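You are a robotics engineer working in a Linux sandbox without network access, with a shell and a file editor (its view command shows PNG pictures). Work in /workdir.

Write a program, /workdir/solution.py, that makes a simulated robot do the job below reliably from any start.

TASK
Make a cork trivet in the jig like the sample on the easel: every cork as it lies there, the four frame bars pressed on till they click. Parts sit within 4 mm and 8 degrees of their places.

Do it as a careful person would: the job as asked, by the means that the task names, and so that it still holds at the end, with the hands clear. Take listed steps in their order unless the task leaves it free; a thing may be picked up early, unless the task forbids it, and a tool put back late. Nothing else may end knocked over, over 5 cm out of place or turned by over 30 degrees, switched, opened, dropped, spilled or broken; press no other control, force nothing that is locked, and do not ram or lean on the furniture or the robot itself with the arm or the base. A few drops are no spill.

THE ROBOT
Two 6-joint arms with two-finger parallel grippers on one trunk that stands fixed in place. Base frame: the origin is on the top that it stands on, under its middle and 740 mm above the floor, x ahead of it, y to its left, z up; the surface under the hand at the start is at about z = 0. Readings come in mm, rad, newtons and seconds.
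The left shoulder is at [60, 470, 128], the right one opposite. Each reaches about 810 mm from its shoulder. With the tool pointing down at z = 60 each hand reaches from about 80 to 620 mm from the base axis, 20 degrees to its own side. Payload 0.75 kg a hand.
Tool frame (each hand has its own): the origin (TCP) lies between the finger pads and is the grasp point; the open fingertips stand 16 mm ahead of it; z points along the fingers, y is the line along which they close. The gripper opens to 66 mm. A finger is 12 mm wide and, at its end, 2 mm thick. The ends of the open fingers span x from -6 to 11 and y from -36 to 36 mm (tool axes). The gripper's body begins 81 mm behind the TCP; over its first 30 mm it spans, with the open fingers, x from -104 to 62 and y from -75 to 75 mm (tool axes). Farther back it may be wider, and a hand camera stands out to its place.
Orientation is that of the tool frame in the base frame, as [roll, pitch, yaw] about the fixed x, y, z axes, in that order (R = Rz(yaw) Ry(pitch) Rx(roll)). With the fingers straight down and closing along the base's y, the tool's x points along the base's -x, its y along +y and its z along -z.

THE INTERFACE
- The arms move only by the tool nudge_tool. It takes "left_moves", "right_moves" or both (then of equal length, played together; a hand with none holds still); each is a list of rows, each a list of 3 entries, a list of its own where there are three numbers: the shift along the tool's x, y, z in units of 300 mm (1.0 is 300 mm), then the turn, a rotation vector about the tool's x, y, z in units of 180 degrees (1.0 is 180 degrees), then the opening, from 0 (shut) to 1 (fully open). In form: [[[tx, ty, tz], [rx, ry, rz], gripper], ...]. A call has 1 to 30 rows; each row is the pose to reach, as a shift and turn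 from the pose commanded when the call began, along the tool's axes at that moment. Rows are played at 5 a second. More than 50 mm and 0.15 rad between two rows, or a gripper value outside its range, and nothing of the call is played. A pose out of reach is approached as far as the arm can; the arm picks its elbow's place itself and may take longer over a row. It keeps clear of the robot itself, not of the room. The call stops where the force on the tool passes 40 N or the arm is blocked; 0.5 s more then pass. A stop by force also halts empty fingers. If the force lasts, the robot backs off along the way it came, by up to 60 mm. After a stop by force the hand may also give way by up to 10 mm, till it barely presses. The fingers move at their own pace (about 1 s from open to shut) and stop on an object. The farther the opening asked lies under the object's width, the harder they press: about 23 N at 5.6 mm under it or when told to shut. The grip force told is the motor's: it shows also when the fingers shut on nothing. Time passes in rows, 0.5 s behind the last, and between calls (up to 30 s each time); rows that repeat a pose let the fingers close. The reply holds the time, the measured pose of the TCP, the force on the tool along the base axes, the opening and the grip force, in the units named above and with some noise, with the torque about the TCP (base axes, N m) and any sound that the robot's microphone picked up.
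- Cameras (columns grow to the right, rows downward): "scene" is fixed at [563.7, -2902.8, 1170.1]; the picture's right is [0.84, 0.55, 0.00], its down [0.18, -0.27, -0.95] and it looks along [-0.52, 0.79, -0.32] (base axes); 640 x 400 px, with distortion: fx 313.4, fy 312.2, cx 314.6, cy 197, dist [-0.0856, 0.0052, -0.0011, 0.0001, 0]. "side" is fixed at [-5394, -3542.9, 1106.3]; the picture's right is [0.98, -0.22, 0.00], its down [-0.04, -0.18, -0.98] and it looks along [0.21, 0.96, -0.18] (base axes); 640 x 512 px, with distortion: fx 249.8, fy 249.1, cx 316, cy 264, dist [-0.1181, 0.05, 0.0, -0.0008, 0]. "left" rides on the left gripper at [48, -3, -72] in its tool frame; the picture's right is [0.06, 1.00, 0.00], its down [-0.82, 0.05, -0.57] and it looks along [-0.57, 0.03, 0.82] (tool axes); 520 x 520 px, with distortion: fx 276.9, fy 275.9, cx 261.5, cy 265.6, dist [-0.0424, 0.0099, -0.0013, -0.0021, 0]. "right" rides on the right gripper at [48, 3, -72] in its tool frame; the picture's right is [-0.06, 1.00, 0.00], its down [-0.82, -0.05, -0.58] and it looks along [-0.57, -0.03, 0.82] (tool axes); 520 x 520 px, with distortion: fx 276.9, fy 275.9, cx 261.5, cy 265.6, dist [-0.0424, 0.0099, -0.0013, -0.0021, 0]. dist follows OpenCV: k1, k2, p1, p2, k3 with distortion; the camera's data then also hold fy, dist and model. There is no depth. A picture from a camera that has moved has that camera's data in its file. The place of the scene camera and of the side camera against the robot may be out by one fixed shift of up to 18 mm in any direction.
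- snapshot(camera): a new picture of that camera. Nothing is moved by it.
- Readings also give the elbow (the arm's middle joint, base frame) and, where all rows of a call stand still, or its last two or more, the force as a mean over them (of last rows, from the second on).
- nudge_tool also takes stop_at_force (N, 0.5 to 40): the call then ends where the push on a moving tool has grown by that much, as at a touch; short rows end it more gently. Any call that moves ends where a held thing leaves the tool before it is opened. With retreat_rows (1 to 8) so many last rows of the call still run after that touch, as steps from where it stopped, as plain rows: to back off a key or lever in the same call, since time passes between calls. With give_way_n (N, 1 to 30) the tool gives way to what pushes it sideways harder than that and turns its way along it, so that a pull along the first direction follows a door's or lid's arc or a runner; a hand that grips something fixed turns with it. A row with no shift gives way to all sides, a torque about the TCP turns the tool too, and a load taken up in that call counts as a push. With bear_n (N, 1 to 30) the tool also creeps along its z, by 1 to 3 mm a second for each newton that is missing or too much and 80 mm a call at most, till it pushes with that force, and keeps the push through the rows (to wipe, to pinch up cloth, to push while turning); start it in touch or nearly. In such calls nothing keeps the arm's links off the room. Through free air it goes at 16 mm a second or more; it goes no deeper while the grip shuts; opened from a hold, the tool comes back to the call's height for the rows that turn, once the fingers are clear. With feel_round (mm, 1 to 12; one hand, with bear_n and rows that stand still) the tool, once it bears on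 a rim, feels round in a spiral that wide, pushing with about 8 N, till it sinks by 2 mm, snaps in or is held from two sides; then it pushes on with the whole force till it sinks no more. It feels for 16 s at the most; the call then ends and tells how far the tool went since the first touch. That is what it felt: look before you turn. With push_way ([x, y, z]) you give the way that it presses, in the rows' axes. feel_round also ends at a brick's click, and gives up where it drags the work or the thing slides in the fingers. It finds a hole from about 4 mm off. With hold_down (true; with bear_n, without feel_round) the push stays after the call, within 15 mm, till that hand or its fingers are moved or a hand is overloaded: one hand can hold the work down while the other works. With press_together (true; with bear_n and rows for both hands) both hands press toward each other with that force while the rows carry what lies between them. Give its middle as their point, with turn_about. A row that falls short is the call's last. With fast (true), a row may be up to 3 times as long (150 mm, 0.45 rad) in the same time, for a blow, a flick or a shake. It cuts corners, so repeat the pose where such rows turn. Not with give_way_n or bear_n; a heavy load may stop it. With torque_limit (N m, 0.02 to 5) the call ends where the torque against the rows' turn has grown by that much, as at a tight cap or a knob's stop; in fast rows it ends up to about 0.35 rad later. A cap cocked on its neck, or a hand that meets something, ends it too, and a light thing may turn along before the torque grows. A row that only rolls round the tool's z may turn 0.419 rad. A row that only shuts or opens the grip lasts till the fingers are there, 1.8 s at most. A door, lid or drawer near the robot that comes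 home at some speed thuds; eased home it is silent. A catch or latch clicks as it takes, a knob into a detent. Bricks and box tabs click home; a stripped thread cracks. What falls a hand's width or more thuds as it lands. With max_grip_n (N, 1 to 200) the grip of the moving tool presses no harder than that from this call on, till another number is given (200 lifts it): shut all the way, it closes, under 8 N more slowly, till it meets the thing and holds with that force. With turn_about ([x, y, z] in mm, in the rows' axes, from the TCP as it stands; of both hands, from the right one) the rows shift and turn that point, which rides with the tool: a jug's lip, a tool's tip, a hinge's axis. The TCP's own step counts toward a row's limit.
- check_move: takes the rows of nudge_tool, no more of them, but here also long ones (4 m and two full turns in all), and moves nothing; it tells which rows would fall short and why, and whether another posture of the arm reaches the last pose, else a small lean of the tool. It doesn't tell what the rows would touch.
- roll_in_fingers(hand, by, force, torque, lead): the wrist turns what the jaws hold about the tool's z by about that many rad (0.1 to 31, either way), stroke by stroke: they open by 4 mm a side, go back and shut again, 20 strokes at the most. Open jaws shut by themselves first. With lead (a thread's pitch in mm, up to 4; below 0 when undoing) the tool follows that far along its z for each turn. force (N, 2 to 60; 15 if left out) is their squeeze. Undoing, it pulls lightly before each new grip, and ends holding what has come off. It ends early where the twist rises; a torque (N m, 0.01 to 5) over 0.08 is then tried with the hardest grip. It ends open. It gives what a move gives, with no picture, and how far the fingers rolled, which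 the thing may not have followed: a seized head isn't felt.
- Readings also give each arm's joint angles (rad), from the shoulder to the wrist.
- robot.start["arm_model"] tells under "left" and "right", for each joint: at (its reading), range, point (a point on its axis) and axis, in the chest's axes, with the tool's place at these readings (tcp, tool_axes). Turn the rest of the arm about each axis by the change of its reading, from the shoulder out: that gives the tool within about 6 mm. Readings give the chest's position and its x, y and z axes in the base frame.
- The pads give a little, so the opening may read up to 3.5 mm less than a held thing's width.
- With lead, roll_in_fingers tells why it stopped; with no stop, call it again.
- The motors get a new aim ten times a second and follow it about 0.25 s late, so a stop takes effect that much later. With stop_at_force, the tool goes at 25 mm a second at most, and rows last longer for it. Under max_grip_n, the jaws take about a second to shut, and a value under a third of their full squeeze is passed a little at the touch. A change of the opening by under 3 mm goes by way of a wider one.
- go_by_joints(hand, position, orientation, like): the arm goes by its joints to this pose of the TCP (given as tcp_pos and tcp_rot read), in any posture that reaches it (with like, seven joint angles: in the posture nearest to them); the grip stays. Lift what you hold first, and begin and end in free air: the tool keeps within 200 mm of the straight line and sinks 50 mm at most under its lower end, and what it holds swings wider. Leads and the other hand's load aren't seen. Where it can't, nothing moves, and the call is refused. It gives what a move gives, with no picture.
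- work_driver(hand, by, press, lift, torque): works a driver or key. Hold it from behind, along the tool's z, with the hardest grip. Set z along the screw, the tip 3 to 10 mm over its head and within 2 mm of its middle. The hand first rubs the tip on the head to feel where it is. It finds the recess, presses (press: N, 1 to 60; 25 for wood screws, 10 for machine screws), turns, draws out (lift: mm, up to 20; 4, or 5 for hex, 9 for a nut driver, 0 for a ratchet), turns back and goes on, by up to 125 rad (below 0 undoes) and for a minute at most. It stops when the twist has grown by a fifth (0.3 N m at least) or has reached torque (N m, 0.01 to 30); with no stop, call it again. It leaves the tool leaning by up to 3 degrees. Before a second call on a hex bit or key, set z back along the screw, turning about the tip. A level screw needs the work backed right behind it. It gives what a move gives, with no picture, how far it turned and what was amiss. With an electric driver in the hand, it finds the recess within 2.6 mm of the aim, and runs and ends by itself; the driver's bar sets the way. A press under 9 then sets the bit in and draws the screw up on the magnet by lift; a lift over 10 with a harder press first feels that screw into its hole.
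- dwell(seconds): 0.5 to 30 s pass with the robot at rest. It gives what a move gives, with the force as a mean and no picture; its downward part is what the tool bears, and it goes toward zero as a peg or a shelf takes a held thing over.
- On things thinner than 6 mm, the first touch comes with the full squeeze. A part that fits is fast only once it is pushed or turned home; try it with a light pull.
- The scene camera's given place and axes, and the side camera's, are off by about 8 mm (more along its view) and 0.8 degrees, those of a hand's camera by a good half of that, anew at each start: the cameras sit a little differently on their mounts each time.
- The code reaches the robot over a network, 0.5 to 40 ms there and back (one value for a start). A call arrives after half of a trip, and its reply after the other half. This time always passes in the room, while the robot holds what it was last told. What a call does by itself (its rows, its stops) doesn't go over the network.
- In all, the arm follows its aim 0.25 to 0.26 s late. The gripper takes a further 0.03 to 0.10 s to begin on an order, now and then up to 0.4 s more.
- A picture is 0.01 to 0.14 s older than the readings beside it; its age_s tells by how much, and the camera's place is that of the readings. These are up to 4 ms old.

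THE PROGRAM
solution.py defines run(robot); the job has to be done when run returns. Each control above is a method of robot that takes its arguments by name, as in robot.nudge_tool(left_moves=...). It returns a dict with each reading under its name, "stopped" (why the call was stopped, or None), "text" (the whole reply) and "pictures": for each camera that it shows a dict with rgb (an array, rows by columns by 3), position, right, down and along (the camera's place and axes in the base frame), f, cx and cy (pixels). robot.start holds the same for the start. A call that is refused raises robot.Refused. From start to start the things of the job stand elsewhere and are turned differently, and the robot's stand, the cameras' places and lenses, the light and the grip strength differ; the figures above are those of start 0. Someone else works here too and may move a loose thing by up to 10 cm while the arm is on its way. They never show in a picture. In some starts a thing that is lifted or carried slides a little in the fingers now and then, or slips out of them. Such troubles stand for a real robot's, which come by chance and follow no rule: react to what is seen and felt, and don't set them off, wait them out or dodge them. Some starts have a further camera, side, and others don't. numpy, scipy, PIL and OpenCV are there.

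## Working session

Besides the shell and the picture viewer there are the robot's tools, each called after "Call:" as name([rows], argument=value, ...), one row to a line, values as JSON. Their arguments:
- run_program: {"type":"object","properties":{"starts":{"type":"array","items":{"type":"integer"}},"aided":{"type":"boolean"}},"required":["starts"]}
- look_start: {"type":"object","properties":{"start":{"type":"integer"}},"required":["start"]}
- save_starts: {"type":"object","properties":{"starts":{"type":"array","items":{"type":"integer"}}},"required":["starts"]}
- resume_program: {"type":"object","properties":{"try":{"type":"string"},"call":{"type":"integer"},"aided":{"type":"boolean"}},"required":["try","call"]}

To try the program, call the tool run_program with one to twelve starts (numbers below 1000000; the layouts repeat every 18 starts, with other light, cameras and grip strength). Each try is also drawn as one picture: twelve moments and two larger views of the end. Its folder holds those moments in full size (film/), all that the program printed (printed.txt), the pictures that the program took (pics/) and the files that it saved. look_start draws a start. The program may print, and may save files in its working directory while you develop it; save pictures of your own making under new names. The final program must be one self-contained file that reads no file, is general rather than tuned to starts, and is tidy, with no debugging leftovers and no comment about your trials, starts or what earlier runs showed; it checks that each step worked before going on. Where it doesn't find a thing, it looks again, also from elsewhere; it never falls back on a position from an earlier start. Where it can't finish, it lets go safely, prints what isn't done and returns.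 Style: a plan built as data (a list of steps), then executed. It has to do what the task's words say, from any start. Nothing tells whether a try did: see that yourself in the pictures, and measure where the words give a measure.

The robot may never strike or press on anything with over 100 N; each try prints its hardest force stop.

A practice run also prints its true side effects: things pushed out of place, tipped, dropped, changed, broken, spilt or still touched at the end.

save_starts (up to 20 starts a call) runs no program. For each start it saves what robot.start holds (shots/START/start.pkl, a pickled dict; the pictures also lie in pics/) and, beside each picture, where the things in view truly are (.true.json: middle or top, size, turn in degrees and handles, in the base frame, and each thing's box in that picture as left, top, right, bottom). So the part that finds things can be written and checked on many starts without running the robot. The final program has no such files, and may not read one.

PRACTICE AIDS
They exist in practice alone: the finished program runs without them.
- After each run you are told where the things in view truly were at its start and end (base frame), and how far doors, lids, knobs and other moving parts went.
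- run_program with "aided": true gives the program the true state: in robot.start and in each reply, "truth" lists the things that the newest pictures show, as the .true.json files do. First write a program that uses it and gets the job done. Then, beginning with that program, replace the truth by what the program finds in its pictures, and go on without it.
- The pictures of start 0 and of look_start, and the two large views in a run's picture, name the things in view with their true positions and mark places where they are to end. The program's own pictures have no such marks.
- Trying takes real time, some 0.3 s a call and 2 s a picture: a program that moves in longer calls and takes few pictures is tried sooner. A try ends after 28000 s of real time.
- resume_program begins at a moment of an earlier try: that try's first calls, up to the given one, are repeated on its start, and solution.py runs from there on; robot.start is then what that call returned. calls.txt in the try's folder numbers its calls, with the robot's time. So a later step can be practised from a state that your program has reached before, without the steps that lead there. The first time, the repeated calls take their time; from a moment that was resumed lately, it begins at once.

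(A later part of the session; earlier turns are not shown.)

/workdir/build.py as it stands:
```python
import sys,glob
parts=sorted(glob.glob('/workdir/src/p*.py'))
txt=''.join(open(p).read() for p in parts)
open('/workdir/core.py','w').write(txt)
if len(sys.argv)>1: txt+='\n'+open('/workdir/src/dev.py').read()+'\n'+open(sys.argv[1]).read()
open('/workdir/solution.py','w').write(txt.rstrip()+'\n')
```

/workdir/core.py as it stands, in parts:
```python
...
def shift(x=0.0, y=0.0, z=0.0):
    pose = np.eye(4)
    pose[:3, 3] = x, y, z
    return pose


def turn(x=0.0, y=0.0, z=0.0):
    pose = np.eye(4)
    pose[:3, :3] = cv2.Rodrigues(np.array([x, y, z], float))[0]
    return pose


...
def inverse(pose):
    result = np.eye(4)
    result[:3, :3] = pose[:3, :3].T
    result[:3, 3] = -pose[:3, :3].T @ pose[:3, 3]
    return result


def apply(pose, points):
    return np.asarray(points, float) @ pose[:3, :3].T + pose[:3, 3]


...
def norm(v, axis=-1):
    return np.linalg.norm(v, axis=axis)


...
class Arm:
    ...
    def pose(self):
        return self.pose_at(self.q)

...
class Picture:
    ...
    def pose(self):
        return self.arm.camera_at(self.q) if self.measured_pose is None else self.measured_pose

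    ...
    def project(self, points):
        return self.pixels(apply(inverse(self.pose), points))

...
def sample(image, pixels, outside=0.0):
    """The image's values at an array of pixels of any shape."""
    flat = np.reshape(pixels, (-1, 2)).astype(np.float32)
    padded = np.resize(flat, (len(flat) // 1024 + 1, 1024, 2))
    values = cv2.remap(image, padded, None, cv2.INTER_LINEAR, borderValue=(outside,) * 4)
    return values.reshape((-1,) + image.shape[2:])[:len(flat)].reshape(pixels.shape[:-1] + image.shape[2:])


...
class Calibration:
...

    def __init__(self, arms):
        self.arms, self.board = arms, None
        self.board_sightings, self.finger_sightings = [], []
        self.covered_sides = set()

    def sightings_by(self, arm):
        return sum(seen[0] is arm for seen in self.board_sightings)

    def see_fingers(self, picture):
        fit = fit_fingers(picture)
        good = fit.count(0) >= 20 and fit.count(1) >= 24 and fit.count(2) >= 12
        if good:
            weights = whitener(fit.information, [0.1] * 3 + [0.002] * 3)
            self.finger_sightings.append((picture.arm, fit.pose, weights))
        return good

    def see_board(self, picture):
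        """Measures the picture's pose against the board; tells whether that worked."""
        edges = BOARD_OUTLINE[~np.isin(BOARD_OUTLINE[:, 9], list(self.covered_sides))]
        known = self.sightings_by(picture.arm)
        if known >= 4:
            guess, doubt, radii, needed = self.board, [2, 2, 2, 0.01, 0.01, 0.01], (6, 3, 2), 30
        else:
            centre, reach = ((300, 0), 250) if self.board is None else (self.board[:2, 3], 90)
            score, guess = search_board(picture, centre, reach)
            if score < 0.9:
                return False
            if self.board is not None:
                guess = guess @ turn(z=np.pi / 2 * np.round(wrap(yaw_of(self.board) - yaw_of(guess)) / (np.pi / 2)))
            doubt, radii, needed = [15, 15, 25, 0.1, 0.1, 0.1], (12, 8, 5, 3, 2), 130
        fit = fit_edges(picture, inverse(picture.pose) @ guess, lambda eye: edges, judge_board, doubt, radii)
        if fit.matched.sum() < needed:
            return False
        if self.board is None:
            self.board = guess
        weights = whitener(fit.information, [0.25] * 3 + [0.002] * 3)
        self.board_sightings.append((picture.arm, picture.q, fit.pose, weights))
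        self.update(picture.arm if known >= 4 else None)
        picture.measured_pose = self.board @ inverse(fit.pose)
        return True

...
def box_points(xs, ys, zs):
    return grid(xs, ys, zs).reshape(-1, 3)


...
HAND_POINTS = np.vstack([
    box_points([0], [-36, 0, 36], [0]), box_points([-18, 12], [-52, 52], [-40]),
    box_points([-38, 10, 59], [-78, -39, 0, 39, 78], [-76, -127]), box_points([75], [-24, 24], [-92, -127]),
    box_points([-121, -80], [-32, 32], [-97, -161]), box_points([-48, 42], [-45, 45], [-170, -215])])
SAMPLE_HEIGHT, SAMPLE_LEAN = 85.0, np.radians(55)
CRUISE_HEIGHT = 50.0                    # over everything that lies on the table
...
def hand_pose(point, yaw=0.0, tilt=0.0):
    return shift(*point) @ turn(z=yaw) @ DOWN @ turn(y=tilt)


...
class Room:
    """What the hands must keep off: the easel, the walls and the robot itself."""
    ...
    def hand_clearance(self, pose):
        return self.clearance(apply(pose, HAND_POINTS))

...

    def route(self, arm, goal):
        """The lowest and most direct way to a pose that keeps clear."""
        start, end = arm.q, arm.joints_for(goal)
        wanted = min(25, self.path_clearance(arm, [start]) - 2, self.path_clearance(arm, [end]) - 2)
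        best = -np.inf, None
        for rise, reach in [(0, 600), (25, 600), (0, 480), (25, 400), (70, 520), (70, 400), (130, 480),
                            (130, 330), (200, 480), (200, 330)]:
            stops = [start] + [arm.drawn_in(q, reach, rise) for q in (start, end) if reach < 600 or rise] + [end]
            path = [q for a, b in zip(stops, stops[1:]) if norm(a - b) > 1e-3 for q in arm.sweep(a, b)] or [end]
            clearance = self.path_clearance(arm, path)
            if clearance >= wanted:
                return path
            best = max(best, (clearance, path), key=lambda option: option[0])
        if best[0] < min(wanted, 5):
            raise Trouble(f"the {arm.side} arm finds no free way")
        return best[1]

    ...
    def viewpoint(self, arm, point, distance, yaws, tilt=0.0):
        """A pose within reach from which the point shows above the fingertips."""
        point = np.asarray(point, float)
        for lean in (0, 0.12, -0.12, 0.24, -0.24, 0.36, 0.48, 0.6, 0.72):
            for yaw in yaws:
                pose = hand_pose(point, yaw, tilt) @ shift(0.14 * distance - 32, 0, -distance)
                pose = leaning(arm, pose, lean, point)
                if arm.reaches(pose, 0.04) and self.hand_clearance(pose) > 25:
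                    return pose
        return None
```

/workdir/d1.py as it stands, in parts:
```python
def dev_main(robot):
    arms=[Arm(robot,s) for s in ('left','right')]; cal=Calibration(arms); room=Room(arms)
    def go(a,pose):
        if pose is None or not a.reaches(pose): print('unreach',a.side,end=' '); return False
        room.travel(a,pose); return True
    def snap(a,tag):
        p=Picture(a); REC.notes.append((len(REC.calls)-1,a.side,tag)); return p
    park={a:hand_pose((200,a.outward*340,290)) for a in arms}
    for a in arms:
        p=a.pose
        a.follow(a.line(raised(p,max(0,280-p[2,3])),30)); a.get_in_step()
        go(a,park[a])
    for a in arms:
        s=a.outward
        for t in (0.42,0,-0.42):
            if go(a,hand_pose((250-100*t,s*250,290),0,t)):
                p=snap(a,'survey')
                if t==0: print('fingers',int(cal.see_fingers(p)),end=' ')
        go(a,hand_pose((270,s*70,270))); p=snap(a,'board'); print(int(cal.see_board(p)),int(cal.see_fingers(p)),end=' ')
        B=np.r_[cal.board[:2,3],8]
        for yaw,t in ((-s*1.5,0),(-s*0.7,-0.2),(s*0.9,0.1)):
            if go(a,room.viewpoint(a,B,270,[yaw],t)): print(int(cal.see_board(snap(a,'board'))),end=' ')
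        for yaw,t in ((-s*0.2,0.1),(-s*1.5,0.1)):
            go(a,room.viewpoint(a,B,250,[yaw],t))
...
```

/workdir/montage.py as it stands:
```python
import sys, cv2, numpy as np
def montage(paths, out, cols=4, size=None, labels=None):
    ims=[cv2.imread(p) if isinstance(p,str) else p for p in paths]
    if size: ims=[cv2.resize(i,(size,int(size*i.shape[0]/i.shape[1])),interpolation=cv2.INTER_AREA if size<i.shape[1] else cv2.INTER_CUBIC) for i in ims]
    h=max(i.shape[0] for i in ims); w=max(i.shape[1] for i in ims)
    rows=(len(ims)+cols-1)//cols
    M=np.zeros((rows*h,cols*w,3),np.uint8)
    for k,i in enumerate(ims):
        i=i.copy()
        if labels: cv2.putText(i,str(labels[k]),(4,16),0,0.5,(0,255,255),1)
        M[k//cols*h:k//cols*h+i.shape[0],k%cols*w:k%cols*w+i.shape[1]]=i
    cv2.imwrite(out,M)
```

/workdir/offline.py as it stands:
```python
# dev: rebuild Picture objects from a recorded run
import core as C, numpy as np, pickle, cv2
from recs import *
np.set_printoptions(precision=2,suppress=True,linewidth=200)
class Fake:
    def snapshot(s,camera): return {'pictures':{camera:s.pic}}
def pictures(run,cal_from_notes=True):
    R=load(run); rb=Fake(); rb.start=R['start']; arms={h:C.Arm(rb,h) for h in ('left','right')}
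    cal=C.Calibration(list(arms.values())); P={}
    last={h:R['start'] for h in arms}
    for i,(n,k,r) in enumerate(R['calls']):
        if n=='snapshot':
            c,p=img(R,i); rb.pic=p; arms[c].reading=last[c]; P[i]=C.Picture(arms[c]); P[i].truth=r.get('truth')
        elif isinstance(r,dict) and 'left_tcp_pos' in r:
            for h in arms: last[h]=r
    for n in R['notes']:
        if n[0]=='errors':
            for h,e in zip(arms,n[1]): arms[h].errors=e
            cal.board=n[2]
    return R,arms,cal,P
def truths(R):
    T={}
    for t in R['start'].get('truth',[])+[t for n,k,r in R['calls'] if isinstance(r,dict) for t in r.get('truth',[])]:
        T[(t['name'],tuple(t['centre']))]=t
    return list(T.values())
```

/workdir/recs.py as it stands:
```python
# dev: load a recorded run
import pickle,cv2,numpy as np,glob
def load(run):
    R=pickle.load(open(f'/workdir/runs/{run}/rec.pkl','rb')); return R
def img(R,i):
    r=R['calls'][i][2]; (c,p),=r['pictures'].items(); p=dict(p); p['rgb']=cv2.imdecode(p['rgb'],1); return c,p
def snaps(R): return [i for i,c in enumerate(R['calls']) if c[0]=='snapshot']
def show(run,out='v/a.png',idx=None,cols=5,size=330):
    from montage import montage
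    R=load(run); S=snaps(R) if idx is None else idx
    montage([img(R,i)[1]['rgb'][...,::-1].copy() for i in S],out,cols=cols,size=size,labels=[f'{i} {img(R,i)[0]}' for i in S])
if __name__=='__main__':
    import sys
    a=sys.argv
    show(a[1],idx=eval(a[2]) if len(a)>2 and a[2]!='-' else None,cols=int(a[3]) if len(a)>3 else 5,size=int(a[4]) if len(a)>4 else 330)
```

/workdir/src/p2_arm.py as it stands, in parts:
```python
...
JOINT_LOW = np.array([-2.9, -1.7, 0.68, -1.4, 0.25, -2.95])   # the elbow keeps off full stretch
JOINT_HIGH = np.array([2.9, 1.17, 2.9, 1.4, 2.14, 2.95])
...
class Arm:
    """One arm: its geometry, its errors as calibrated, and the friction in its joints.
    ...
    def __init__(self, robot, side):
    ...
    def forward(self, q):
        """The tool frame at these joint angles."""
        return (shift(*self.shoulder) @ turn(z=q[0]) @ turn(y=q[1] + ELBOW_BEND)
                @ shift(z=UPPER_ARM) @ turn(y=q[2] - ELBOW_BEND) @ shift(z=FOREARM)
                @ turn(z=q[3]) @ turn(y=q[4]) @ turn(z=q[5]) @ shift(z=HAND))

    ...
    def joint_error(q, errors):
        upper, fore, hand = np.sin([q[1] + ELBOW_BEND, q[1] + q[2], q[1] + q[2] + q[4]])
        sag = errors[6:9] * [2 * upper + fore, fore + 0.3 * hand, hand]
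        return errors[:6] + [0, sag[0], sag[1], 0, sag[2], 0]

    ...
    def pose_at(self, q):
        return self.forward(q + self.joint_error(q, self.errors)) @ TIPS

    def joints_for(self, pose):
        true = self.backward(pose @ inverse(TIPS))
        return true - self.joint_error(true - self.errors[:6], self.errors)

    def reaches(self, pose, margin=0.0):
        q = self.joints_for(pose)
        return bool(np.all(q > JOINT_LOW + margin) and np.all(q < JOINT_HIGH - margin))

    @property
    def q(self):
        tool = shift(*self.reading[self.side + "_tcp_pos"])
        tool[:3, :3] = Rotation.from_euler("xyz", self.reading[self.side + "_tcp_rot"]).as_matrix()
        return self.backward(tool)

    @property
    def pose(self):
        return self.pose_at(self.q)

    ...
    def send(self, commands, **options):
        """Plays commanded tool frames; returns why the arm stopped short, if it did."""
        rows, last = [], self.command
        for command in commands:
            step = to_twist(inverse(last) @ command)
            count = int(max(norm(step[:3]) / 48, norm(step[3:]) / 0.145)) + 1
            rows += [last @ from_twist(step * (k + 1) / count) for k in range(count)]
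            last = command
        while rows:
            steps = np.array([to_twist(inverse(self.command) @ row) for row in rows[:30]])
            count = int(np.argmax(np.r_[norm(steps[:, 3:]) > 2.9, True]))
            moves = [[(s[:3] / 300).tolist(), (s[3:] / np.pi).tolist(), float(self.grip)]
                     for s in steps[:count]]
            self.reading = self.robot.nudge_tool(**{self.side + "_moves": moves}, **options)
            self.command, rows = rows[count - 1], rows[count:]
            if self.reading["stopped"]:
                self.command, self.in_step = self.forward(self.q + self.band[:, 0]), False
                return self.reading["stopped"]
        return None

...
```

View /workdir/v/a.png

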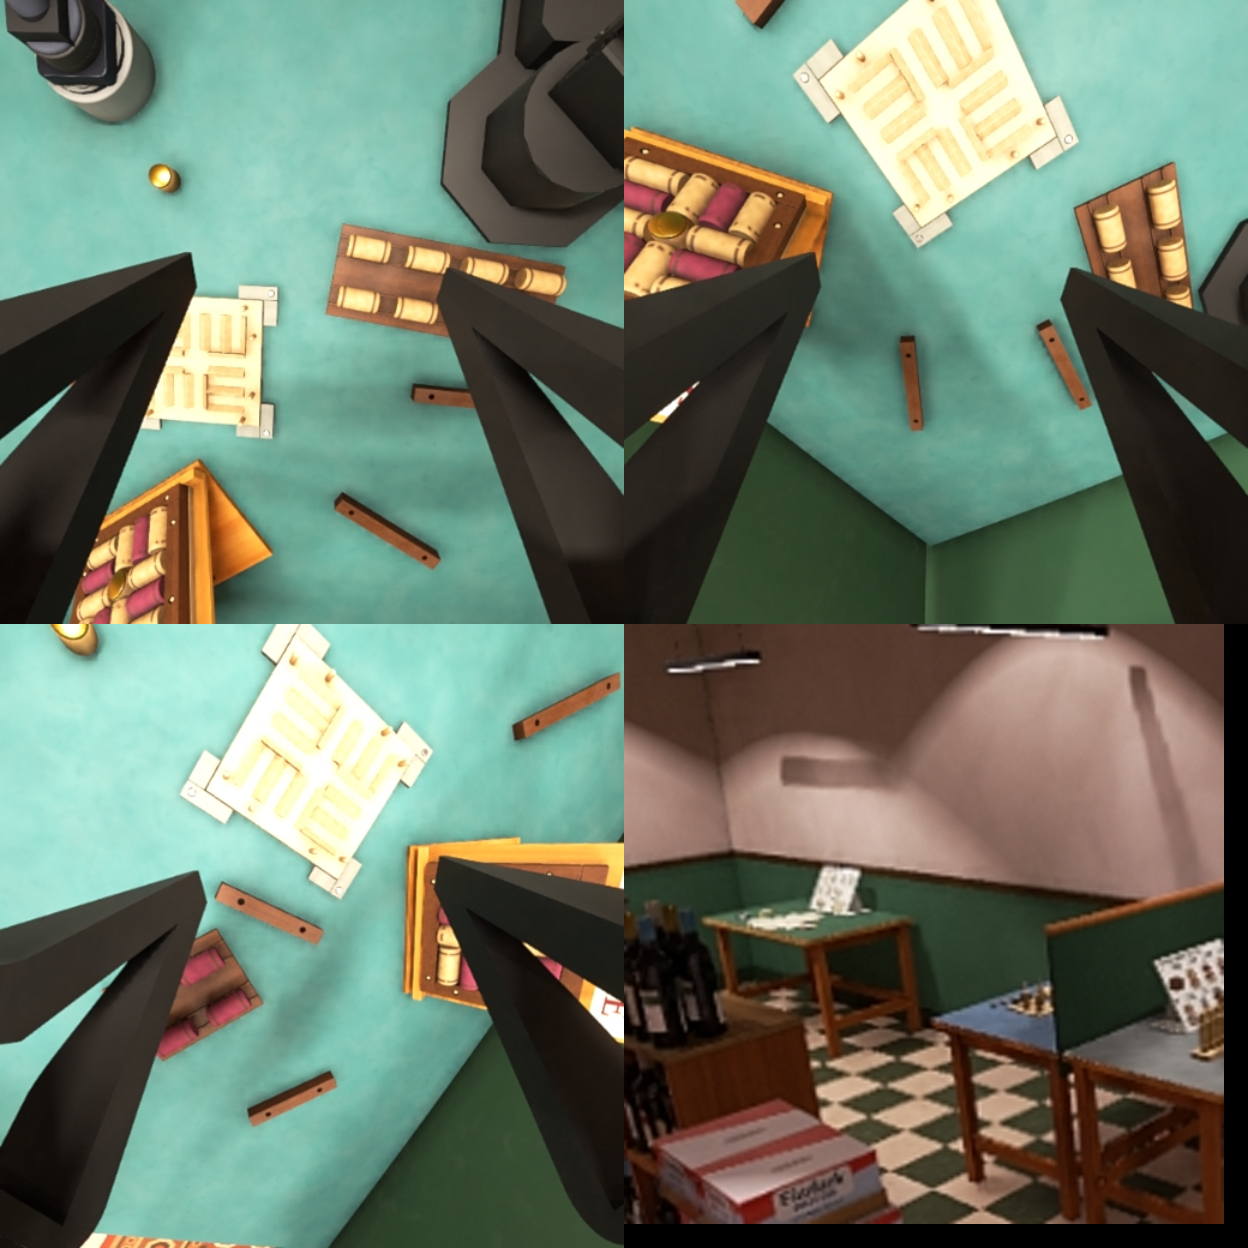

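```bash
cd /workdir && python - <<'E'
p='/workdir/src/p5_room.py'; s=open(p).read()
s=s.replace('''SAMPLE_HEIGHT, SAMPLE_LEAN''','''UPPER_ARM_POINTS = np.vstack([box_points([-12], [-14, 14], [310]), box_points([45, 75], [-42, 42], [300])])
SAMPLE_HEIGHT, SAMPLE_LEAN''',1)
old=s[s.index("    def __init__(self, arms):\n        self.arms = arms\n        self.easel"):s.index("    def route(")]
new='''    def __init__(self, arms):
        self.arms = arms
        self.easel = None               # its pose on the table, under the sample's middle
        # Walls, by direction and distance. Until seen, they may stand right beside the arms.
        self.walls = [((0, arm.outward), abs(arm.shoulder[1]) + 100) for arm in arms]

    def clearance(self, points):
        x, y, z = points.T
        gaps = [np.hypot(x, y) - 55]
        for arm in self.arms:
            radius = norm(points[:, :2] - arm.shoulder[:2])
            gaps += [np.maximum(radius - 100, z - 20), np.maximum(radius - 60, z - 170)]
        gaps += [distance - points[:, :2] @ way for way, distance in self.walls]
        if self.easel is not None:
            x, y, z = apply(inverse(self.easel), points).T
            face = (z - SAMPLE_HEIGHT) * np.cos(SAMPLE_LEAN) - x * np.sin(SAMPLE_LEAN) - 34
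            gaps.append(np.max([face, -72 - x, x - 99, np.abs(y) - 96, z - 197], axis=0))
        return np.min(gaps)

    @staticmethod
    def hull(arm, q):
        """Points on the outside of the arm and its hand."""
        true = q + arm.joint_error(q, arm.errors)
        upper_arm = shift(*arm.shoulder) @ turn(z=true[0]) @ turn(y=true[1])
        return np.vstack([apply(upper_arm, UPPER_ARM_POINTS), apply(arm.pose_at(q), HAND_POINTS)])

    def room_at(self, arm, pose, margin=0.0):
        """The arm's clearance with its hand at this pose; below zero where it cannot get there."""
        q = arm.joints_for(pose)
        if np.any(q < JOINT_LOW + margin) or np.any(q > JOINT_HIGH - margin):
            return -100.0
        return self.clearance(self.hull(arm, q))

    def path_clearance(self, arm, path):
        """How near the arm and its load come to anything, the things on the table included."""
        points = [self.hull(arm, q) for q in path]
        if arm.load is not None:
            points += [apply(arm.pose_at(q), arm.load.corners()) for q in path]
        points = np.vstack(points)
        return min(self.clearance(points), 2 * (points[:, 2].min() - CRUISE_HEIGHT) + 25)

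'''
s=s.replace(old,new).replace("if arm.reaches(pose, 0.04) and self.hand_clearance(pose) > 25:","if self.room_at(arm, pose, 0.04) > 25:")
open(p,'w').write(s)
p='/workdir/src/p2_arm.py'; s=open(p).read()
old=s[s.index("    def reaches(self"):s.index("    @property\n    def q(")]
s=s.replace(old,"")
s=s.replace("self.command, self.in_step = self.forward(self.q + self.band[:, 0]), False","self.command, self.in_step = self.forward(self.q), False")
open(p,'w').write(s)
p='/workdir/d1.py'; s=open(p).read()
s=s.replace("not a.reaches(pose)","room.room_at(a,pose)<5").replace("(200,a.outward*340,290)","(330,a.outward*400,280)").replace("hand_pose((250-100*t,s*250,290),0,t)","hand_pose((290,s*240,490),0,t)@shift(z=215)").replace("(0.42,0,-0.42)","(0.5,0.05,-0.4)")
open(p,'w').write(s)
E
python build.py d1.py && python - <<'E'
from offline import *
from core import *
R=load('012_start0'); rb=Fake(); rb.start=R['start']; arms=[Arm(rb,s) for s in('left','right')]; room=Room(arms); a=arms[0]
a.reading=R['calls'][-1][2]; print('at block',room.clearance(room.hull(a,a.q))+10)
for t in (0.5,0.05,-0.4): p=hand_pose((290,240,490),0,t)@shift(z=215); print(p[:3,3],a.joints_for(p),room.room_at(a,p))
print(room.room_at(a,hand_pose((330,400,280))))
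E
```

```text
at block 4.856359183988616
[186.92 240.   301.32] [-0.78 -0.09  1.47 -0.4   2.1  -0.92] 62.1889079415659
[279.25 240.   275.27] [-0.78 -0.09  1.46 -0.04  1.8  -0.79] 62.5579962133491
[373.72 240.   291.97] [-0.78 -0.09  1.46  0.28  1.48 -0.76] 62.55176127720557
52.89897871484129
```

Call:
run_program(starts=[0,9,10,11,12,13,14,15,16,17], aided=true)

```text
start 0: the program ran to its end; ended at 77 s after 50 calls; force stops 0; side effects: none; picture: runs/013_start0/film.png
truly, at the start (base frame, mm): pale cork middle [304.0, 147.0, 18.0], turned 21.0 degrees; red cork middle [249.0, -292.0, 18.0], turned -13.0 degrees; pale cork middle [281.0, 207.0, 18.0], turned 21.0 degrees; pale cork middle [258.0, 267.0, 18.0], turned 21.0 degrees; red cork middle [264.0, -230.0, 18.0], turned -13.0 degrees; pale cork middle [236.0, 327.0, 18.0], turned 21.0 degrees; pale cork middle [252.0, 127.0, 18.0], turned 21.0 degrees; pale cork middle [229.0, 187.0, 18.0], turned 21.0 degrees; long frame bar middle [486.0, 343.0, 8.0], turned -20.0 degrees; long frame bar middle [483.0, 201.0, 8.0], turned 137.0 degrees; short frame bar middle [664.0, -230.0, 8.0], turned -138.0 degrees; short frame bar middle [374.0, -298.0, 8.0], turned -35.0 degrees; trivet board middle [320.0, -50.0, 12.0], turned -90.0 degrees; sample trivet middle [539.0, -46.0, 98.0], turned -101.0 degrees; cork rest middle [244.0, 227.0, 5.0], turned -69.0 degrees; cork rest middle [230.0, -255.0, 5.0], turned -103.0 degrees
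truly, at the end (base frame, mm): red cork middle [249.0, -292.0, 18.0], turned -13.0 degrees; red cork middle [264.0, -230.0, 18.0], turned -13.0 degrees; gold capped cork middle [330.0, -481.0, 14.0], turned 81.0 degrees; long frame bar middle [486.0, 343.0, 8.0], turned -20.0 degrees; short frame bar middle [664.0, -230.0, 8.0], turned -138.0 degrees; short frame bar middle [374.0, -298.0, 8.0], turned -35.0 degrees; cork rest middle [230.0, -255.0, 5.0], turned -103.0 degrees; cork rest middle [244.0, 227.0, 5.0], turned -69.0 degrees
1 1 1 1 1 1 [-1.63 -1.   -0.32] 1 [-0.41 -0.62  0.15] 
1 1 1 1 1 1 [0.87 0.27 0.53] 1 [ 0.1   0.53 -0.43] 
[317.37 -50.63] -0.07876953188815494

start 9: the program ran to its end; ended at 76 s after 50 calls; force stops 0; side effects: none; picture: runs/013_start9/film.png
truly, at the start (base frame, mm): red cork middle [312.0, -214.0, 18.0], turned -9.0 degrees; red cork middle [322.0, -151.0, 18.0], turned -9.0 degrees; red cork middle [257.0, -205.0, 18.0], turned -9.0 degrees; red cork middle [267.0, -142.0, 18.0], turned -9.0 degrees; gold capped cork middle [465.0, -70.0, 14.0], turned 34.0 degrees; long frame bar middle [430.0, 329.0, 8.0], turned -85.0 degrees; long frame bar middle [569.0, 235.0, 8.0], turned 168.0 degrees; short frame bar middle [554.0, -162.0, 8.0], turned 90.0 degrees; trivet board middle [320.0, 50.0, 12.0], turned -90.0 degrees; sample trivet middle [520.0, 63.0, 98.0], turned -88.0 degrees; cork rest middle [290.0, -178.0, 5.0], turned -99.0 degrees; cork rest middle [242.0, 319.0, 5.0], turned -106.0 degrees
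truly, at the end (base frame, mm): red cork middle [312.0, -214.0, 18.0], turned -9.0 degrees; red cork middle [322.0, -151.0, 18.0], turned -9.0 degrees; red cork middle [257.0, -205.0, 18.0], turned -9.0 degrees; red cork middle [267.0, -142.0, 18.0], turned -9.0 degrees; gold capped cork middle [465.0, -70.0, 14.0], turned 34.0 degrees; short frame bar middle [271.0, -427.0, 8.0], turned -102.0 degrees; short frame bar middle [554.0, -162.0, 8.0], turned 90.0 degrees; cork rest middle [290.0, -178.0, 5.0], turned -99.0 degrees; sample trivet middle [520.0, 63.0, 98.0], turned -88.0 degrees
1 1 1 1 1 1 [-0.39 -0.52  0.65] 1 [-0.74 -0.23 -0.09] 
1 1 1 1 1 1 [-0.65  1.13 -0.51] 1 [-0.8  -0.04  0.09] 
[321.65  48.32] -0.3139530974719945

start 10: the program ran to its end; ended at 75 s after 50 calls; force stops 0; side effects: none; picture: runs/013_start10/film.png
truly, at the start (base frame, mm): pale cork middle [316.0, 149.0, 18.0], turned 4.0 degrees; red cork middle [372.0, -322.0, 18.0], turned 1.0 degrees; pale cork middle [311.0, 213.0, 18.0], turned 4.0 degrees; pale cork middle [306.0, 277.0, 18.0], turned 4.0 degrees; red cork middle [371.0, -258.0, 18.0], turned 1.0 degrees; pale cork middle [301.0, 341.0, 18.0], turned 4.0 degrees; pale cork middle [260.0, 145.0, 18.0], turned 4.0 degrees; red cork middle [316.0, -322.0, 18.0], turned 1.0 degrees; pale cork middle [255.0, 209.0, 18.0], turned 4.0 degrees; pale cork middle [250.0, 273.0, 18.0], turned 4.0 degrees; red cork middle [315.0, -258.0, 18.0], turned 1.0 degrees; pale cork middle [245.0, 336.0, 18.0], turned 4.0 degrees; gold capped cork middle [484.0, -396.0, 14.0], turned 129.0 degrees; long frame bar middle [578.0, 142.0, 8.0], turned -2.0 degrees; long frame bar middle [462.0, 293.0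, 8.0], turned -157.0 degrees; short frame bar middle [131.0, -277.0, 8.0], turned -133.0 degrees
truly, at the end (base frame, mm): red cork middle [372.0, -322.0, 18.0], turned 1.0 degrees; red cork middle [371.0, -258.0, 18.0], turned 1.0 degrees; red cork middle [316.0, -322.0, 18.0], turned 1.0 degrees; red cork middle [315.0, -258.0, 18.0], turned 1.0 degrees; gold capped cork middle [484.0, -396.0, 14.0], turned 129.0 degrees; long frame bar middle [578.0, 142.0, 8.0], turned -2.0 degrees; long frame bar middle [462.0, 293.0, 8.0], turned -157.0 degrees; short frame bar middle [131.0, -277.0, 8.0], turned -133.0 degrees; short frame bar middle [479.0, -267.0, 8.0], turned 163.0 degrees; cork rest middle [344.0, -290.0, 5.0], turned -89.0 degrees; cork rest middle [281.0, 243.0, 5.0], turned -86.0 degrees
1 1 1 1 1 1 [ 0.18 -0.58  0.32] 1 [ 0.17 -0.49 -0.04] 
1 1 1 1 1 1 [-0.03  0.23  0.17] 1 [-0.62  0.08 -0.06] 
[319.39 -49.93] 0.144539504506693

start 11: the program ran to its end; ended at 76 s after 50 calls; force stops 0; side effects: none; picture: runs/013_start11/film.png
truly, at the start (base frame, mm): pale cork middle [236.0, 113.0, 18.0], turned -8.0 degrees; red cork middle [342.0, -320.0, 18.0], turned 4.0 degrees; pale cork middle [244.0, 176.0, 18.0], turned -8.0 degrees; pale cork middle [253.0, 240.0, 18.0], turned -8.0 degrees; red cork middle [337.0, -256.0, 18.0], turned 4.0 degrees; pale cork middle [262.0, 303.0, 18.0], turned -8.0 degrees; pale cork middle [180.0, 120.0, 18.0], turned -8.0 degrees; red cork middle [286.0, -324.0, 18.0], turned 4.0 degrees; red cork middle [281.0, -260.0, 18.0], turned 4.0 degrees; gold capped cork middle [612.0, -315.0, 14.0], turned 61.0 degrees; long frame bar middle [405.0, 261.0, 8.0], turned -103.0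 degrees; long frame bar middle [469.0, 278.0, 8.0], turned 90.0 degrees; short frame bar middle [403.0, -405.0, 8.0], turned -9.0 degrees; short frame bar middle [541.0, -242.0, 8.0], turned -14.0 degrees; cork rest middle [222.0, 212.0, 5.0], turned -98.0 degrees; trivet board middle [320.0, -50.0, 12.0], turned -90.0 degrees
truly, at the end (base frame, mm): red cork middle [342.0, -320.0, 18.0], turned 4.0 degrees; red cork middle [337.0, -256.0, 18.0], turned 4.0 degrees; red cork middle [286.0, -324.0, 18.0], turned 4.0 degrees; red cork middle [281.0, -260.0, 18.0], turned 4.0 degrees; gold capped cork middle [612.0, -315.0, 14.0], turned 61.0 degrees; long frame bar middle [405.0, 261.0, 8.0], turned -103.0 degrees; long frame bar middle [469.0, 278.0, 8.0], turned 90.0 degrees; short frame bar middle [403.0, -405.0, 8.0], turned -9.0 degrees; short frame bar middle [541.0, -242.0, 8.0], turned -14.0 degrees; cork rest middle [312.0, -290.0, 5.0], turned -86.0 degrees; cork rest middle [222.0, 212.0, 5.0], turned -98.0 degrees
1 1 1 1 1 1 [-0.09 -0.78 -0.17] 1 [-0.27 -0.26 -0.36] 
1 1 1 1 1 1 [0.86 0.26 0.32] 1 [-0.59  0.37  0.49] 
[320.86 -51.21] -0.14558242755225642

start 12: the program ran to its end; ended at 80 s after 50 calls; force stops 0; side effects: none; picture: runs/013_start12/film.png
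truly, at the start (base frame, mm): pale cork middle [197.0, 156.0, 18.0], turned -20.0 degrees; pale cork middle [220.0, 216.0, 18.0], turned -20.0 degrees; pale cork middle [242.0, 276.0, 18.0], turned -20.0 degrees; pale cork middle [264.0, 336.0, 18.0], turned -20.0 degrees; pale cork middle [167.0, 236.0, 18.0], turned -20.0 degrees; pale cork middle [190.0, 296.0, 18.0], turned -20.0 degrees; pale cork middle [212.0, 356.0, 18.0], turned -20.0 degrees; long frame bar middle [398.0, 186.0, 8.0], turned 6.0 degrees; long frame bar middle [407.0, 363.0, 8.0], turned 94.0 degrees; short frame bar middle [358.0, -204.0, 8.0], turned 110.0 degrees; short frame bar middle [284.0, -359.0, 8.0], turned 113.0 degrees; sample trivet middle [445.0, -7.0, 98.0], turned -101.0 degrees; trivet board middle [220.0, 0.0, 12.0], turned -90.0 degrees; cork rest middle [176.0, -197.0, 5.0], turned -112.0 degrees; cork rest middle [205.0, 256.0, 5.0], turned -110.0 degrees
truly, at the end (base frame, mm): red cork middle [189.0, -237.0, 18.0], turned -22.0 degrees; red cork middle [214.0, -178.0, 18.0], turned -22.0 degrees; red cork middle [138.0, -216.0, 18.0], turned -22.0 degrees; red cork middle [162.0, -156.0, 18.0], turned -22.0 degrees; gold capped cork middle [82.0, -339.0, 14.0], turned -137.0 degrees; short frame bar middle [358.0, -204.0, 8.0], turned 110.0 degrees; short frame bar middle [284.0, -359.0, 8.0], turned 113.0 degrees; cork rest middle [205.0, 256.0, 5.0], turned -110.0 degrees; cork rest middle [176.0, -197.0, 5.0], turned -112.0 degrees
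1 1 1 1 1 1 [ 0.35  0.07 -0.38] 1 [-0.73 -0.69 -0.01] 
1 1 1 1 1 1 [-0.04  0.2  -0.53] 1 [-0.34 -0.08  0.13] 
[213.6    1.19] 0.39723173971053694

start 13: the program ran to its end; ended at 75 s after 50 calls; force stops 0; side effects: none; picture: runs/013_start13/film.png
truly, at the start (base frame, mm): pale cork middle [293.0, 234.0, 18.0], turned -11.0 degrees; red cork middle [408.0, -238.0, 18.0], turned 21.0 degrees; pale cork middle [305.0, 297.0, 18.0], turned -11.0 degrees; pale cork middle [318.0, 359.0, 18.0], turned -11.0 degrees; red cork middle [385.0, -178.0, 18.0], turned 21.0 degrees; pale cork middle [330.0, 422.0, 18.0], turned -11.0 degrees; pale cork middle [238.0, 245.0, 18.0], turned -11.0 degrees; red cork middle [355.0, -257.0, 18.0], turned 21.0 degrees; pale cork middle [250.0, 307.0, 18.0], turned -11.0 degrees; pale cork middle [263.0, 370.0, 18.0], turned -11.0 degrees; red cork middle [333.0, -197.0, 18.0], turned 21.0 degrees; pale cork middle [275.0, 433.0, 18.0], turned -11.0 degrees; gold capped cork middle [491.0, -158.0, 14.0], turned 60.0 degrees; long frame bar middle [469.0, 230.0, 8.0], turned -56.0 degrees; long frame bar middle [603.0, 350.0, 8.0], turned 15.0 degrees; short frame bar middle [295.0, -352.0, 8.0], turned -118.0 degrees
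truly, at the end (base frame, mm): red cork middle [408.0, -238.0, 18.0], turned 21.0 degrees; red cork middle [385.0, -178.0, 18.0], turned 21.0 degrees; red cork middle [355.0, -257.0, 18.0], turned 21.0 degrees; red cork middle [333.0, -197.0, 18.0], turned 21.0 degrees; gold capped cork middle [491.0, -158.0, 14.0], turned 60.0 degrees; long frame bar middle [469.0, 230.0, 8.0], turned -56.0 degrees; long frame bar middle [603.0, 350.0, 8.0], turned 15.0 degrees; short frame bar middle [295.0, -352.0, 8.0], turned -118.0 degrees; short frame bar middle [277.0, -95.0, 8.0], turned -73.0 degrees; cork rest middle [285.0, 333.0, 5.0], turned -101.0 degrees; cork rest middle [371.0, -217.0, 5.0], turned -69.0 degrees
1 1 1 1 1 1 [ 0.07 -0.27  1.02] 1 [-0.53 -0.26 -0.66] 
1 1 1 1 1 1 [-0.1   0.13  0.36] 1 [-0.    0.16  0.27] 
[321.79  52.2 ] 0.2844185202315017

start 14: the program ran to its end; ended at 77 s after 50 calls; force stops 0; side effects: none; picture: runs/013_start14/film.png
truly, at the start (base frame, mm): pale cork middle [345.0, 151.0, 18.0], turned 4.0 degrees; red cork middle [243.0, -284.0, 18.0], turned -16.0 degrees; pale cork middle [341.0, 215.0, 18.0], turned 4.0 degrees; pale cork middle [336.0, 279.0, 18.0], turned 4.0 degrees; red cork middle [261.0, -222.0, 18.0], turned -16.0 degrees; pale cork middle [332.0, 343.0, 18.0], turned 4.0 degrees; gold capped cork middle [369.0, -161.0, 14.0], turned -42.0 degrees; long frame bar middle [413.0, 225.0, 8.0], turned -86.0 degrees; long frame bar middle [622.0, 214.0, 8.0], turned 136.0 degrees; short frame bar middle [399.0, -413.0, 8.0], turned -39.0 degrees; short frame bar middle [554.0, -215.0, 8.0], turned 179.0 degrees; trivet board middle [320.0, 0.0, 12.0], turned -90.0 degrees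; cork rest middle [311.0, 245.0, 5.0], turned -86.0 degrees; cork rest middle [226.0, -245.0, 5.0], turned -106.0 degrees; sample trivet middle [575.0, 10.0, 98.0], turned -81.0 degrees
truly, at the end (base frame, mm): red cork middle [243.0, -284.0, 18.0], turned -16.0 degrees; red cork middle [261.0, -222.0, 18.0], turned -16.0 degrees; gold capped cork middle [369.0, -161.0, 14.0], turned -42.0 degrees; short frame bar middle [399.0, -413.0, 8.0], turned -39.0 degrees; short frame bar middle [554.0, -215.0, 8.0], turned 179.0 degrees; cork rest middle [311.0, 245.0, 5.0], turned -86.0 degrees; cork rest middle [226.0, -245.0, 5.0], turned -106.0 degrees
1 1 1 1 1 1 [-0.38 -0.48 -1.27] 1 [ 0.2  -0.37  0.24] 
1 1 1 1 1 1 [-0.51  0.04 -0.01] 1 [-0.43 -0.16 -0.31] 
[316.57   0.39] 0.4287458233595357

start 15: the program ran to its end; ended at 75 s after 50 calls; force stops 0; side effects: none; picture: runs/013_start15/film.png
truly, at the start (base frame, mm): pale cork middle [335.0, 251.0, 18.0], turned -14.0 degrees; red cork middle [226.0, -210.0, 18.0], turned -9.0 degrees; pale cork middle [350.0, 313.0, 18.0], turned -14.0 degrees; pale cork middle [365.0, 376.0, 18.0], turned -14.0 degrees; red cork middle [236.0, -147.0, 18.0], turned -9.0 degrees; pale cork middle [381.0, 438.0, 18.0], turned -14.0 degrees; pale cork middle [280.0, 265.0, 18.0], turned -14.0 degrees; red cork middle [171.0, -201.0, 18.0], turned -9.0 degrees; pale cork middle [296.0, 327.0, 18.0], turned -14.0 degrees; pale cork middle [311.0, 389.0, 18.0], turned -14.0 degrees; red cork middle [181.0, -138.0, 18.0], turned -9.0 degrees; pale cork middle [326.0, 451.0, 18.0], turned -14.0 degrees; gold capped cork middle [344.0, -309.0, 14.0], turned -90.0 degrees; long frame bar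 middle [622.0, 223.0, 8.0], turned 76.0 degrees; long frame bar middle [503.0, 288.0, 8.0], turned -56.0 degrees; short frame bar middle [229.0, -376.0, 8.0], turned 0.0 degrees
truly, at the end (base frame, mm): pale cork middle [335.0, 251.0, 18.0], turned -14.0 degrees; red cork middle [226.0, -210.0, 18.0], turned -9.0 degrees; pale cork middle [350.0, 313.0, 18.0], turned -14.0 degrees; pale cork middle [365.0, 376.0, 18.0], turned -14.0 degrees; red cork middle [236.0, -147.0, 18.0], turned -9.0 degrees; pale cork middle [381.0, 438.0, 18.0], turned -14.0 degrees; pale cork middle [280.0, 265.0, 18.0], turned -14.0 degrees; red cork middle [171.0, -201.0, 18.0], turned -9.0 degrees; pale cork middle [296.0, 327.0, 18.0], turned -14.0 degrees; pale cork middle [311.0, 389.0, 18.0], turned -14.0 degrees; red cork middle [181.0, -138.0, 18.0], turned -9.0 degrees; pale cork middle [326.0, 451.0, 18.0], turned -14.0 degrees; gold capped cork middle [344.0, -309.0, 14.0], turned -90.0 degrees; long frame bar middle [503.0, 288.0, 8.0], turned -56.0 degrees; short frame bar middle [229.0, -376.0, 8.0], turned 0.0 degrees; short frame bar middle [474.0, -284.0, 8.0], turned -135.0 degrees
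1 1 1 1 1 1 [0.64 0.1  0.08] 1 [ 0.03 -1.09 -0.07] 
1 1 1 1 1 1 [0.13 0.15 0.05] 1 [-0.37  0.02  0.05] 
[312.3   50.78] 0.5310065612434673

start 16: the program ran to its end; ended at 76 s after 50 calls; force stops 0; side effects: none; picture: runs/013_start16/film.png
truly, at the start (base frame, mm): pale cork middle [357.0, 249.0, 18.0], turned 15.0 degrees; red cork middle [333.0, -158.0, 18.0], turned -29.0 degrees; pale cork middle [341.0, 311.0, 18.0], turned 15.0 degrees; pale cork middle [324.0, 373.0, 18.0], turned 15.0 degrees; red cork middle [364.0, -102.0, 18.0], turned -29.0 degrees; pale cork middle [307.0, 434.0, 18.0], turned 15.0 degrees; pale cork middle [303.0, 234.0, 18.0], turned 15.0 degrees; red cork middle [284.0, -131.0, 18.0], turned -29.0 degrees; pale cork middle [287.0, 296.0, 18.0], turned 15.0 degrees; pale cork middle [270.0, 358.0, 18.0], turned 15.0 degrees; red cork middle [315.0, -75.0, 18.0], turned -29.0 degrees; pale cork middle [253.0, 420.0, 18.0], turned 15.0 degrees; long frame bar middle [567.0, 318.0, 8.0], turned -88.0 degrees; long frame bar middle [498.0, 373.0, 8.0], turned -110.0 degrees; short frame bar middle [498.0, -171.0, 8.0], turned -98.0 degrees; short frame bar middle [578.0, -74.0, 8.0], turned 108.0 degrees
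truly, at the end (base frame, mm): red cork middle [333.0, -158.0, 18.0], turned -29.0 degrees; red cork middle [364.0, -102.0, 18.0], turned -29.0 degrees; red cork middle [284.0, -131.0, 18.0], turned -29.0 degrees; red cork middle [315.0, -75.0, 18.0], turned -29.0 degrees; gold capped cork middle [213.0, -343.0, 14.0], turned -54.0 degrees; long frame bar middle [567.0, 318.0, 8.0], turned -88.0 degrees; long frame bar middle [498.0, 373.0, 8.0], turned -110.0 degrees; short frame bar middle [498.0, -171.0, 8.0], turned -98.0 degrees; short frame bar middle [578.0, -74.0, 8.0], turned 108.0 degrees; cork rest middle [306.0, 335.0, 5.0], turned -75.0 degrees; sample trivet middle [524.0, 120.0, 98.0], turned -86.0 degrees; cork rest middle [325.0, -117.0, 5.0], turned -119.0 degrees; trivet board middle [320.0, 100.0, 12.0], turned -90.0 degrees
1 1 1 1 1 1 [0.26 0.02 0.18] 1 [-0.64 -0.27 -0.35] 
1 1 1 1 1 1 [ 1.15 -0.02  1.38] 1 [-0.8  -0.4   0.14] 
[318.17 100.03] -0.46911861897921836

start 17: the program ran to its end; ended at 77 s after 50 calls; force stops 0; side effects: none; picture: runs/013_start17/film.png
truly, at the start (base frame, mm): pale cork middle [281.0, 214.0, 18.0], turned 9.0 degrees; red cork middle [299.0, -316.0, 18.0], turned -33.0 degrees; pale cork middle [271.0, 277.0, 18.0], turned 9.0 degrees; pale cork middle [261.0, 340.0, 18.0], turned 9.0 degrees; red cork middle [334.0, -263.0, 18.0], turned -33.0 degrees; pale cork middle [251.0, 404.0, 18.0], turned 9.0 degrees; pale cork middle [225.0, 205.0, 18.0], turned 9.0 degrees; red cork middle [252.0, -285.0, 18.0], turned -33.0 degrees; pale cork middle [216.0, 269.0, 18.0], turned 9.0 degrees; pale cork middle [206.0, 332.0, 18.0], turned 9.0 degrees; red cork middle [287.0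, -232.0, 18.0], turned -33.0 degrees; pale cork middle [196.0, 395.0, 18.0], turned 9.0 degrees; gold capped cork middle [206.0, -151.0, 14.0], turned 44.0 degrees; long frame bar middle [547.0, 249.0, 8.0], turned 93.0 degrees; long frame bar middle [349.0, 326.0, 8.0], turned 91.0 degrees; short frame bar middle [304.0, -425.0, 8.0], turned -92.0 degrees
truly, at the end (base frame, mm): pale cork middle [281.0, 214.0, 18.0], turned 9.0 degrees; red cork middle [299.0, -316.0, 18.0], turned -33.0 degrees; pale cork middle [271.0, 277.0, 18.0], turned 9.0 degrees; pale cork middle [261.0, 340.0, 18.0], turned 9.0 degrees; red cork middle [334.0, -263.0, 18.0], turned -33.0 degrees; pale cork middle [251.0, 404.0, 18.0], turned 9.0 degrees; pale cork middle [225.0, 205.0, 18.0], turned 9.0 degrees; red cork middle [252.0, -285.0, 18.0], turned -33.0 degrees; pale cork middle [216.0, 269.0, 18.0], turned 9.0 degrees; pale cork middle [206.0, 332.0, 18.0], turned 9.0 degrees; red cork middle [287.0, -232.0, 18.0], turned -33.0 degrees; pale cork middle [196.0, 395.0, 18.0], turned 9.0 degrees; gold capped cork middle [206.0, -151.0, 14.0], turned 44.0 degrees; long frame bar middle [547.0, 249.0, 8.0], turned 93.0 degrees; long frame bar middle [349.0, 326.0, 8.0], turned 91.0 degrees; short frame bar middle [304.0, -425.0, 8.0], turned -92.0 degrees
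1 1 1 1 1 1 [-0.25 -0.15 -0.47] 1 [-0.25 -0.57 -0.01] 
1 1 1 1 1 1 [1.16 0.27 0.52] 1 [-0.62  0.35 -0.04] 
[270.87  -2.64] -0.24733922329604432
```

```bash
cd /workdir && cat > cols.py <<'E'
from offline import *
from core import *
import matplotlib; matplotlib.use('Agg'); import matplotlib.pyplot as plt
RUNS={s:f"{'012' if 1<=s<=8 else '013'}_start{s}" for s in range(18)}
if __name__=='__main__':
  D=[]
  for s,run in RUNS.items():
    R,arms,cal,P=pictures(run); T=truths(R)
    for h in arms:
        ps=[p for p in P.values() if p.arm is arms[h]]
        px=np.vstack([p.rgb[:195:4,::4].reshape(-1,3) for p in ps]); m=(px[:,1]>1.2*px[:,0])&(px[:,2]>0.8*px[:,1])&(px[:,1]>45)
        tab=np.median(px[m],0); 
        out={}
        for p in ps:
            for t in T:
                c=np.array(t['centre'],float); n=t['name']
                if n=='sample trivet': continue
                if n=='trivet board': c=np.r_[cal.board[:2,3],8]
                if 'bar' in n: c[2]=16
                if 'gold' in n: c[2]=27
                u=p.project(c)
                if 10<u[0]<510 and 10<u[1]<190 and norm(c-p.pose[:3,3])<520: out.setdefault(n,[]).append(sample(p.rgb,u[None])[0])
        print(s,h,'table',tab.round(),' '.join(f"{n[:6]}{np.median(v,0).astype(int)}" for n,v in sorted(out.items())))
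E
python cols.py 2>&1 | sed 's/  */ /g'
```

```text
Traceback (most recent call last):
 File "/workdir/cols.py", line 3, in <module>
 import matplotlib; matplotlib.use('Agg'); import matplotlib.pyplot as plt
 ^^^^^^^^^^^^^^^^^
ModuleNotFoundError: No module named 'matplotlib'
```

```bash
cd /workdir && sed -i '/^import matplotlib/d' cols.py && python cols.py 2>&1 | sed 's/  */ /g; s/\[ /[/g'; nproc
```

```text
0 left table [86. 134. 125.] cork r[118 76 50] long f[68 40 24] pale c[209 171 105] red co[162 76 87] trivet[230 198 144]
0 right table [77. 121. 116.] cork r[109 71 54] gold c[241 222 114] pale c[205 166 103] red co[152 64 80] trivet[230 193 137]
1 left table [110. 175. 170.] long f[122 79 56] pale c[247 207 136] red co[209 90 114] short [137 95 71]
1 right table [111. 171. 158.] gold c[251 238 69] pale c[254 243 156] red co[214 92 112] short [113 66 41]
2 left table [122. 181. 165.] long f[120 70 41] pale c[253 226 153] red co[213 98 114] short [184 125 85]
2 right table [106. 158. 142.] gold c[228 211 112] long f[109 61 34] pale c[239 199 127] red co[181 77 90] short [141 87 58]
3 left table [129. 190. 174.] gold c[241 220 147] long f[134 80 50] pale c[254 229 149] red co[207 92 109] short [192 124 86]
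3 right table [135. 197. 183.] gold c[215 158 41] pale c[249 217 152] red co[228 100 118] short [182 113 76]
4 left table [117. 179. 167.] cork r[114 67 45] gold c[233 180 54] long f[162 108 78] pale c[253 205 125] red co[190 81 99] trivet[254 252 212]
4 right table [103. 161. 146.] cork r[121 81 58] gold c[254 254 205] long f[124 75 46] pale c[193 146 82] red co[142 59 71] short [130 91 68] trivet[254 241 181]
5 left table [89. 139. 135.] long f[88 53 34] pale c[194 149 89] red co[175 78 97] short [102 64 45]
5 right table [85. 128. 117.] gold c[226 172 47] pale c[192 143 84] red co[167 66 81] short [101 58 33]
6 left table [87. 147. 148.] long f[86 54 35] pale c[208 166 107] red co[158 75 98] short [130 89 69]
6 right table [74. 132. 135.] gold c[139 110 29] pale c[188 158 103] red co[116 54 74] short [96 69 52]
7 left table [93. 151. 135.] long f[95 61 39] pale c[189 145 83] red co[169 75 88]
7 right table [98. 165. 157.] gold c[194 151 46] pale c[216 173 107] red co[180 83 105] short [116 74 48]
8 left table [110. 176. 166.] cork r[164 116 90] gold c[217 169 44] long f[112 72 47] pale c[254 226 148] trivet[254 254 223]
8 right table [85. 137. 127.] cork r[125 85 61] gold c[234 235 205] pale c[208 177 111] red co[159 69 84] short [96 63 43] trivet[228 202 150]
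9 left table [105. 160. 150.] cork r[126 81 58] gold c[188 142 37] long f[118 68 42] pale c[221 178 110] red co[186 82 98] trivet[237 222 184]
9 right table [87. 137. 127.] cork r[112 68 49] gold c[122 80 14] pale c[226 191 127] red co[150 63 77] short [105 63 44] trivet[223 195 150]
10 left table [83. 134. 125.] cork r[102 65 43] long f[72 43 26] pale c[190 155 94] short [112 72 50] trivet[206 197 154]
10 right table [94. 150. 143.] cork r[123 75 46] gold c[247 216 85] pale c[253 210 129] red co[146 66 82] short [95 61 41] trivet[254 233 170]
11 left table [117. 173. 157.] cork r[159 100 71] long f[115 69 45] pale c[247 214 145] short [152 95 63] trivet[253 244 202]
11 right table [109. 167. 153.] cork r[142 86 61] pale c[248 220 150] red co[160 68 81] short [123 73 45] trivet[248 236 194]
12 left table [112. 177. 160.] cork r[142 88 55] long f[137 92 64] pale c[234 196 120] red co[197 98 110] short [173 117 81] trivet[248 253 226]
12 right table [117. 180. 160.] cork r[170 115 83] gold c[252 242 111] long f[144 87 53] pale c[250 207 125] red co[199 88 103] short [150 91 56] trivet[254 254 221]
13 left table [94. 150. 144.] cork r[110 70 49] gold c[254 240 140] long f[78 47 30] pale c[214 174 109] red co[194 87 110] short [150 99 72] trivet[243 218 167]
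13 right table [81. 129. 118.] gold c[192 143 38] long f[96 56 33] pale c[214 171 106] red co[124 50 61] short [114 73 51] trivet[228 200 141]
14 left table [122. 187. 172.] cork r[165 102 67] long f[159 102 69] pale c[249 216 141] red co[210 102 116] short [146 96 65] trivet[254 253 214]
14 right table [91. 140. 125.] cork r[113 69 45] gold c[224 192 70] pale c[210 177 112] red co[168 69 82] short [104 61 36] trivet[214 198 145]
15 left table [89. 145. 143.] long f[62 45 33] pale c[178 141 92] red co[153 67 88]
15 right table [86. 137. 135.] red co[150 64 83] short [91 58 41]
16 left table [91. 147. 136.] cork r[131 84 55] long f[95 57 34] pale c[226 176 103] red co[166 74 90] trivet[245 222 173]
16 right table [84. 138. 130.] cork r[106 71 52] gold c[254 253 176] pale c[204 164 99] red co[159 69 86] short [101 62 38] trivet[228 207 151]
17 left table [89. 143. 131.] gold c[212 173 49] long f[87 53 29] pale c[226 188 114]
17 right table [80. 131. 121.] gold c[237 241 194] red co[139 61 74] short [117 81 58]
2
```

```bash
cd /workdir && python - <<'E'
from offline import *
from core import *
from cols import RUNS
from montage import montage
ims=[]
for s,run in RUNS.items():
    R,arms,cal,P=pictures(run); T=[t for t in truths(R) if 'gold' in t['name']]
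    if not T: continue
    c=np.array(T[0]['centre'],float); L=[]
    for i,p in P.items():
        u=p.project(c)
        if 20<u[0]<500 and 20<u[1]<190: L.append((norm(c-p.pose[:3,3]),i,u))
    for d,i,u in sorted(L,key=lambda t:t[0])[:2]:
        x,y=u.astype(int); ims.append(cv2.resize(img(R,i)[1]['rgb'][y-20:y+20,x-20:x+20,::-1],None,fx=4,fy=4,interpolation=cv2.INTER_CUBIC))
montage(ims,'v/a.png',cols=10)
E
```

```text
(no output)
```

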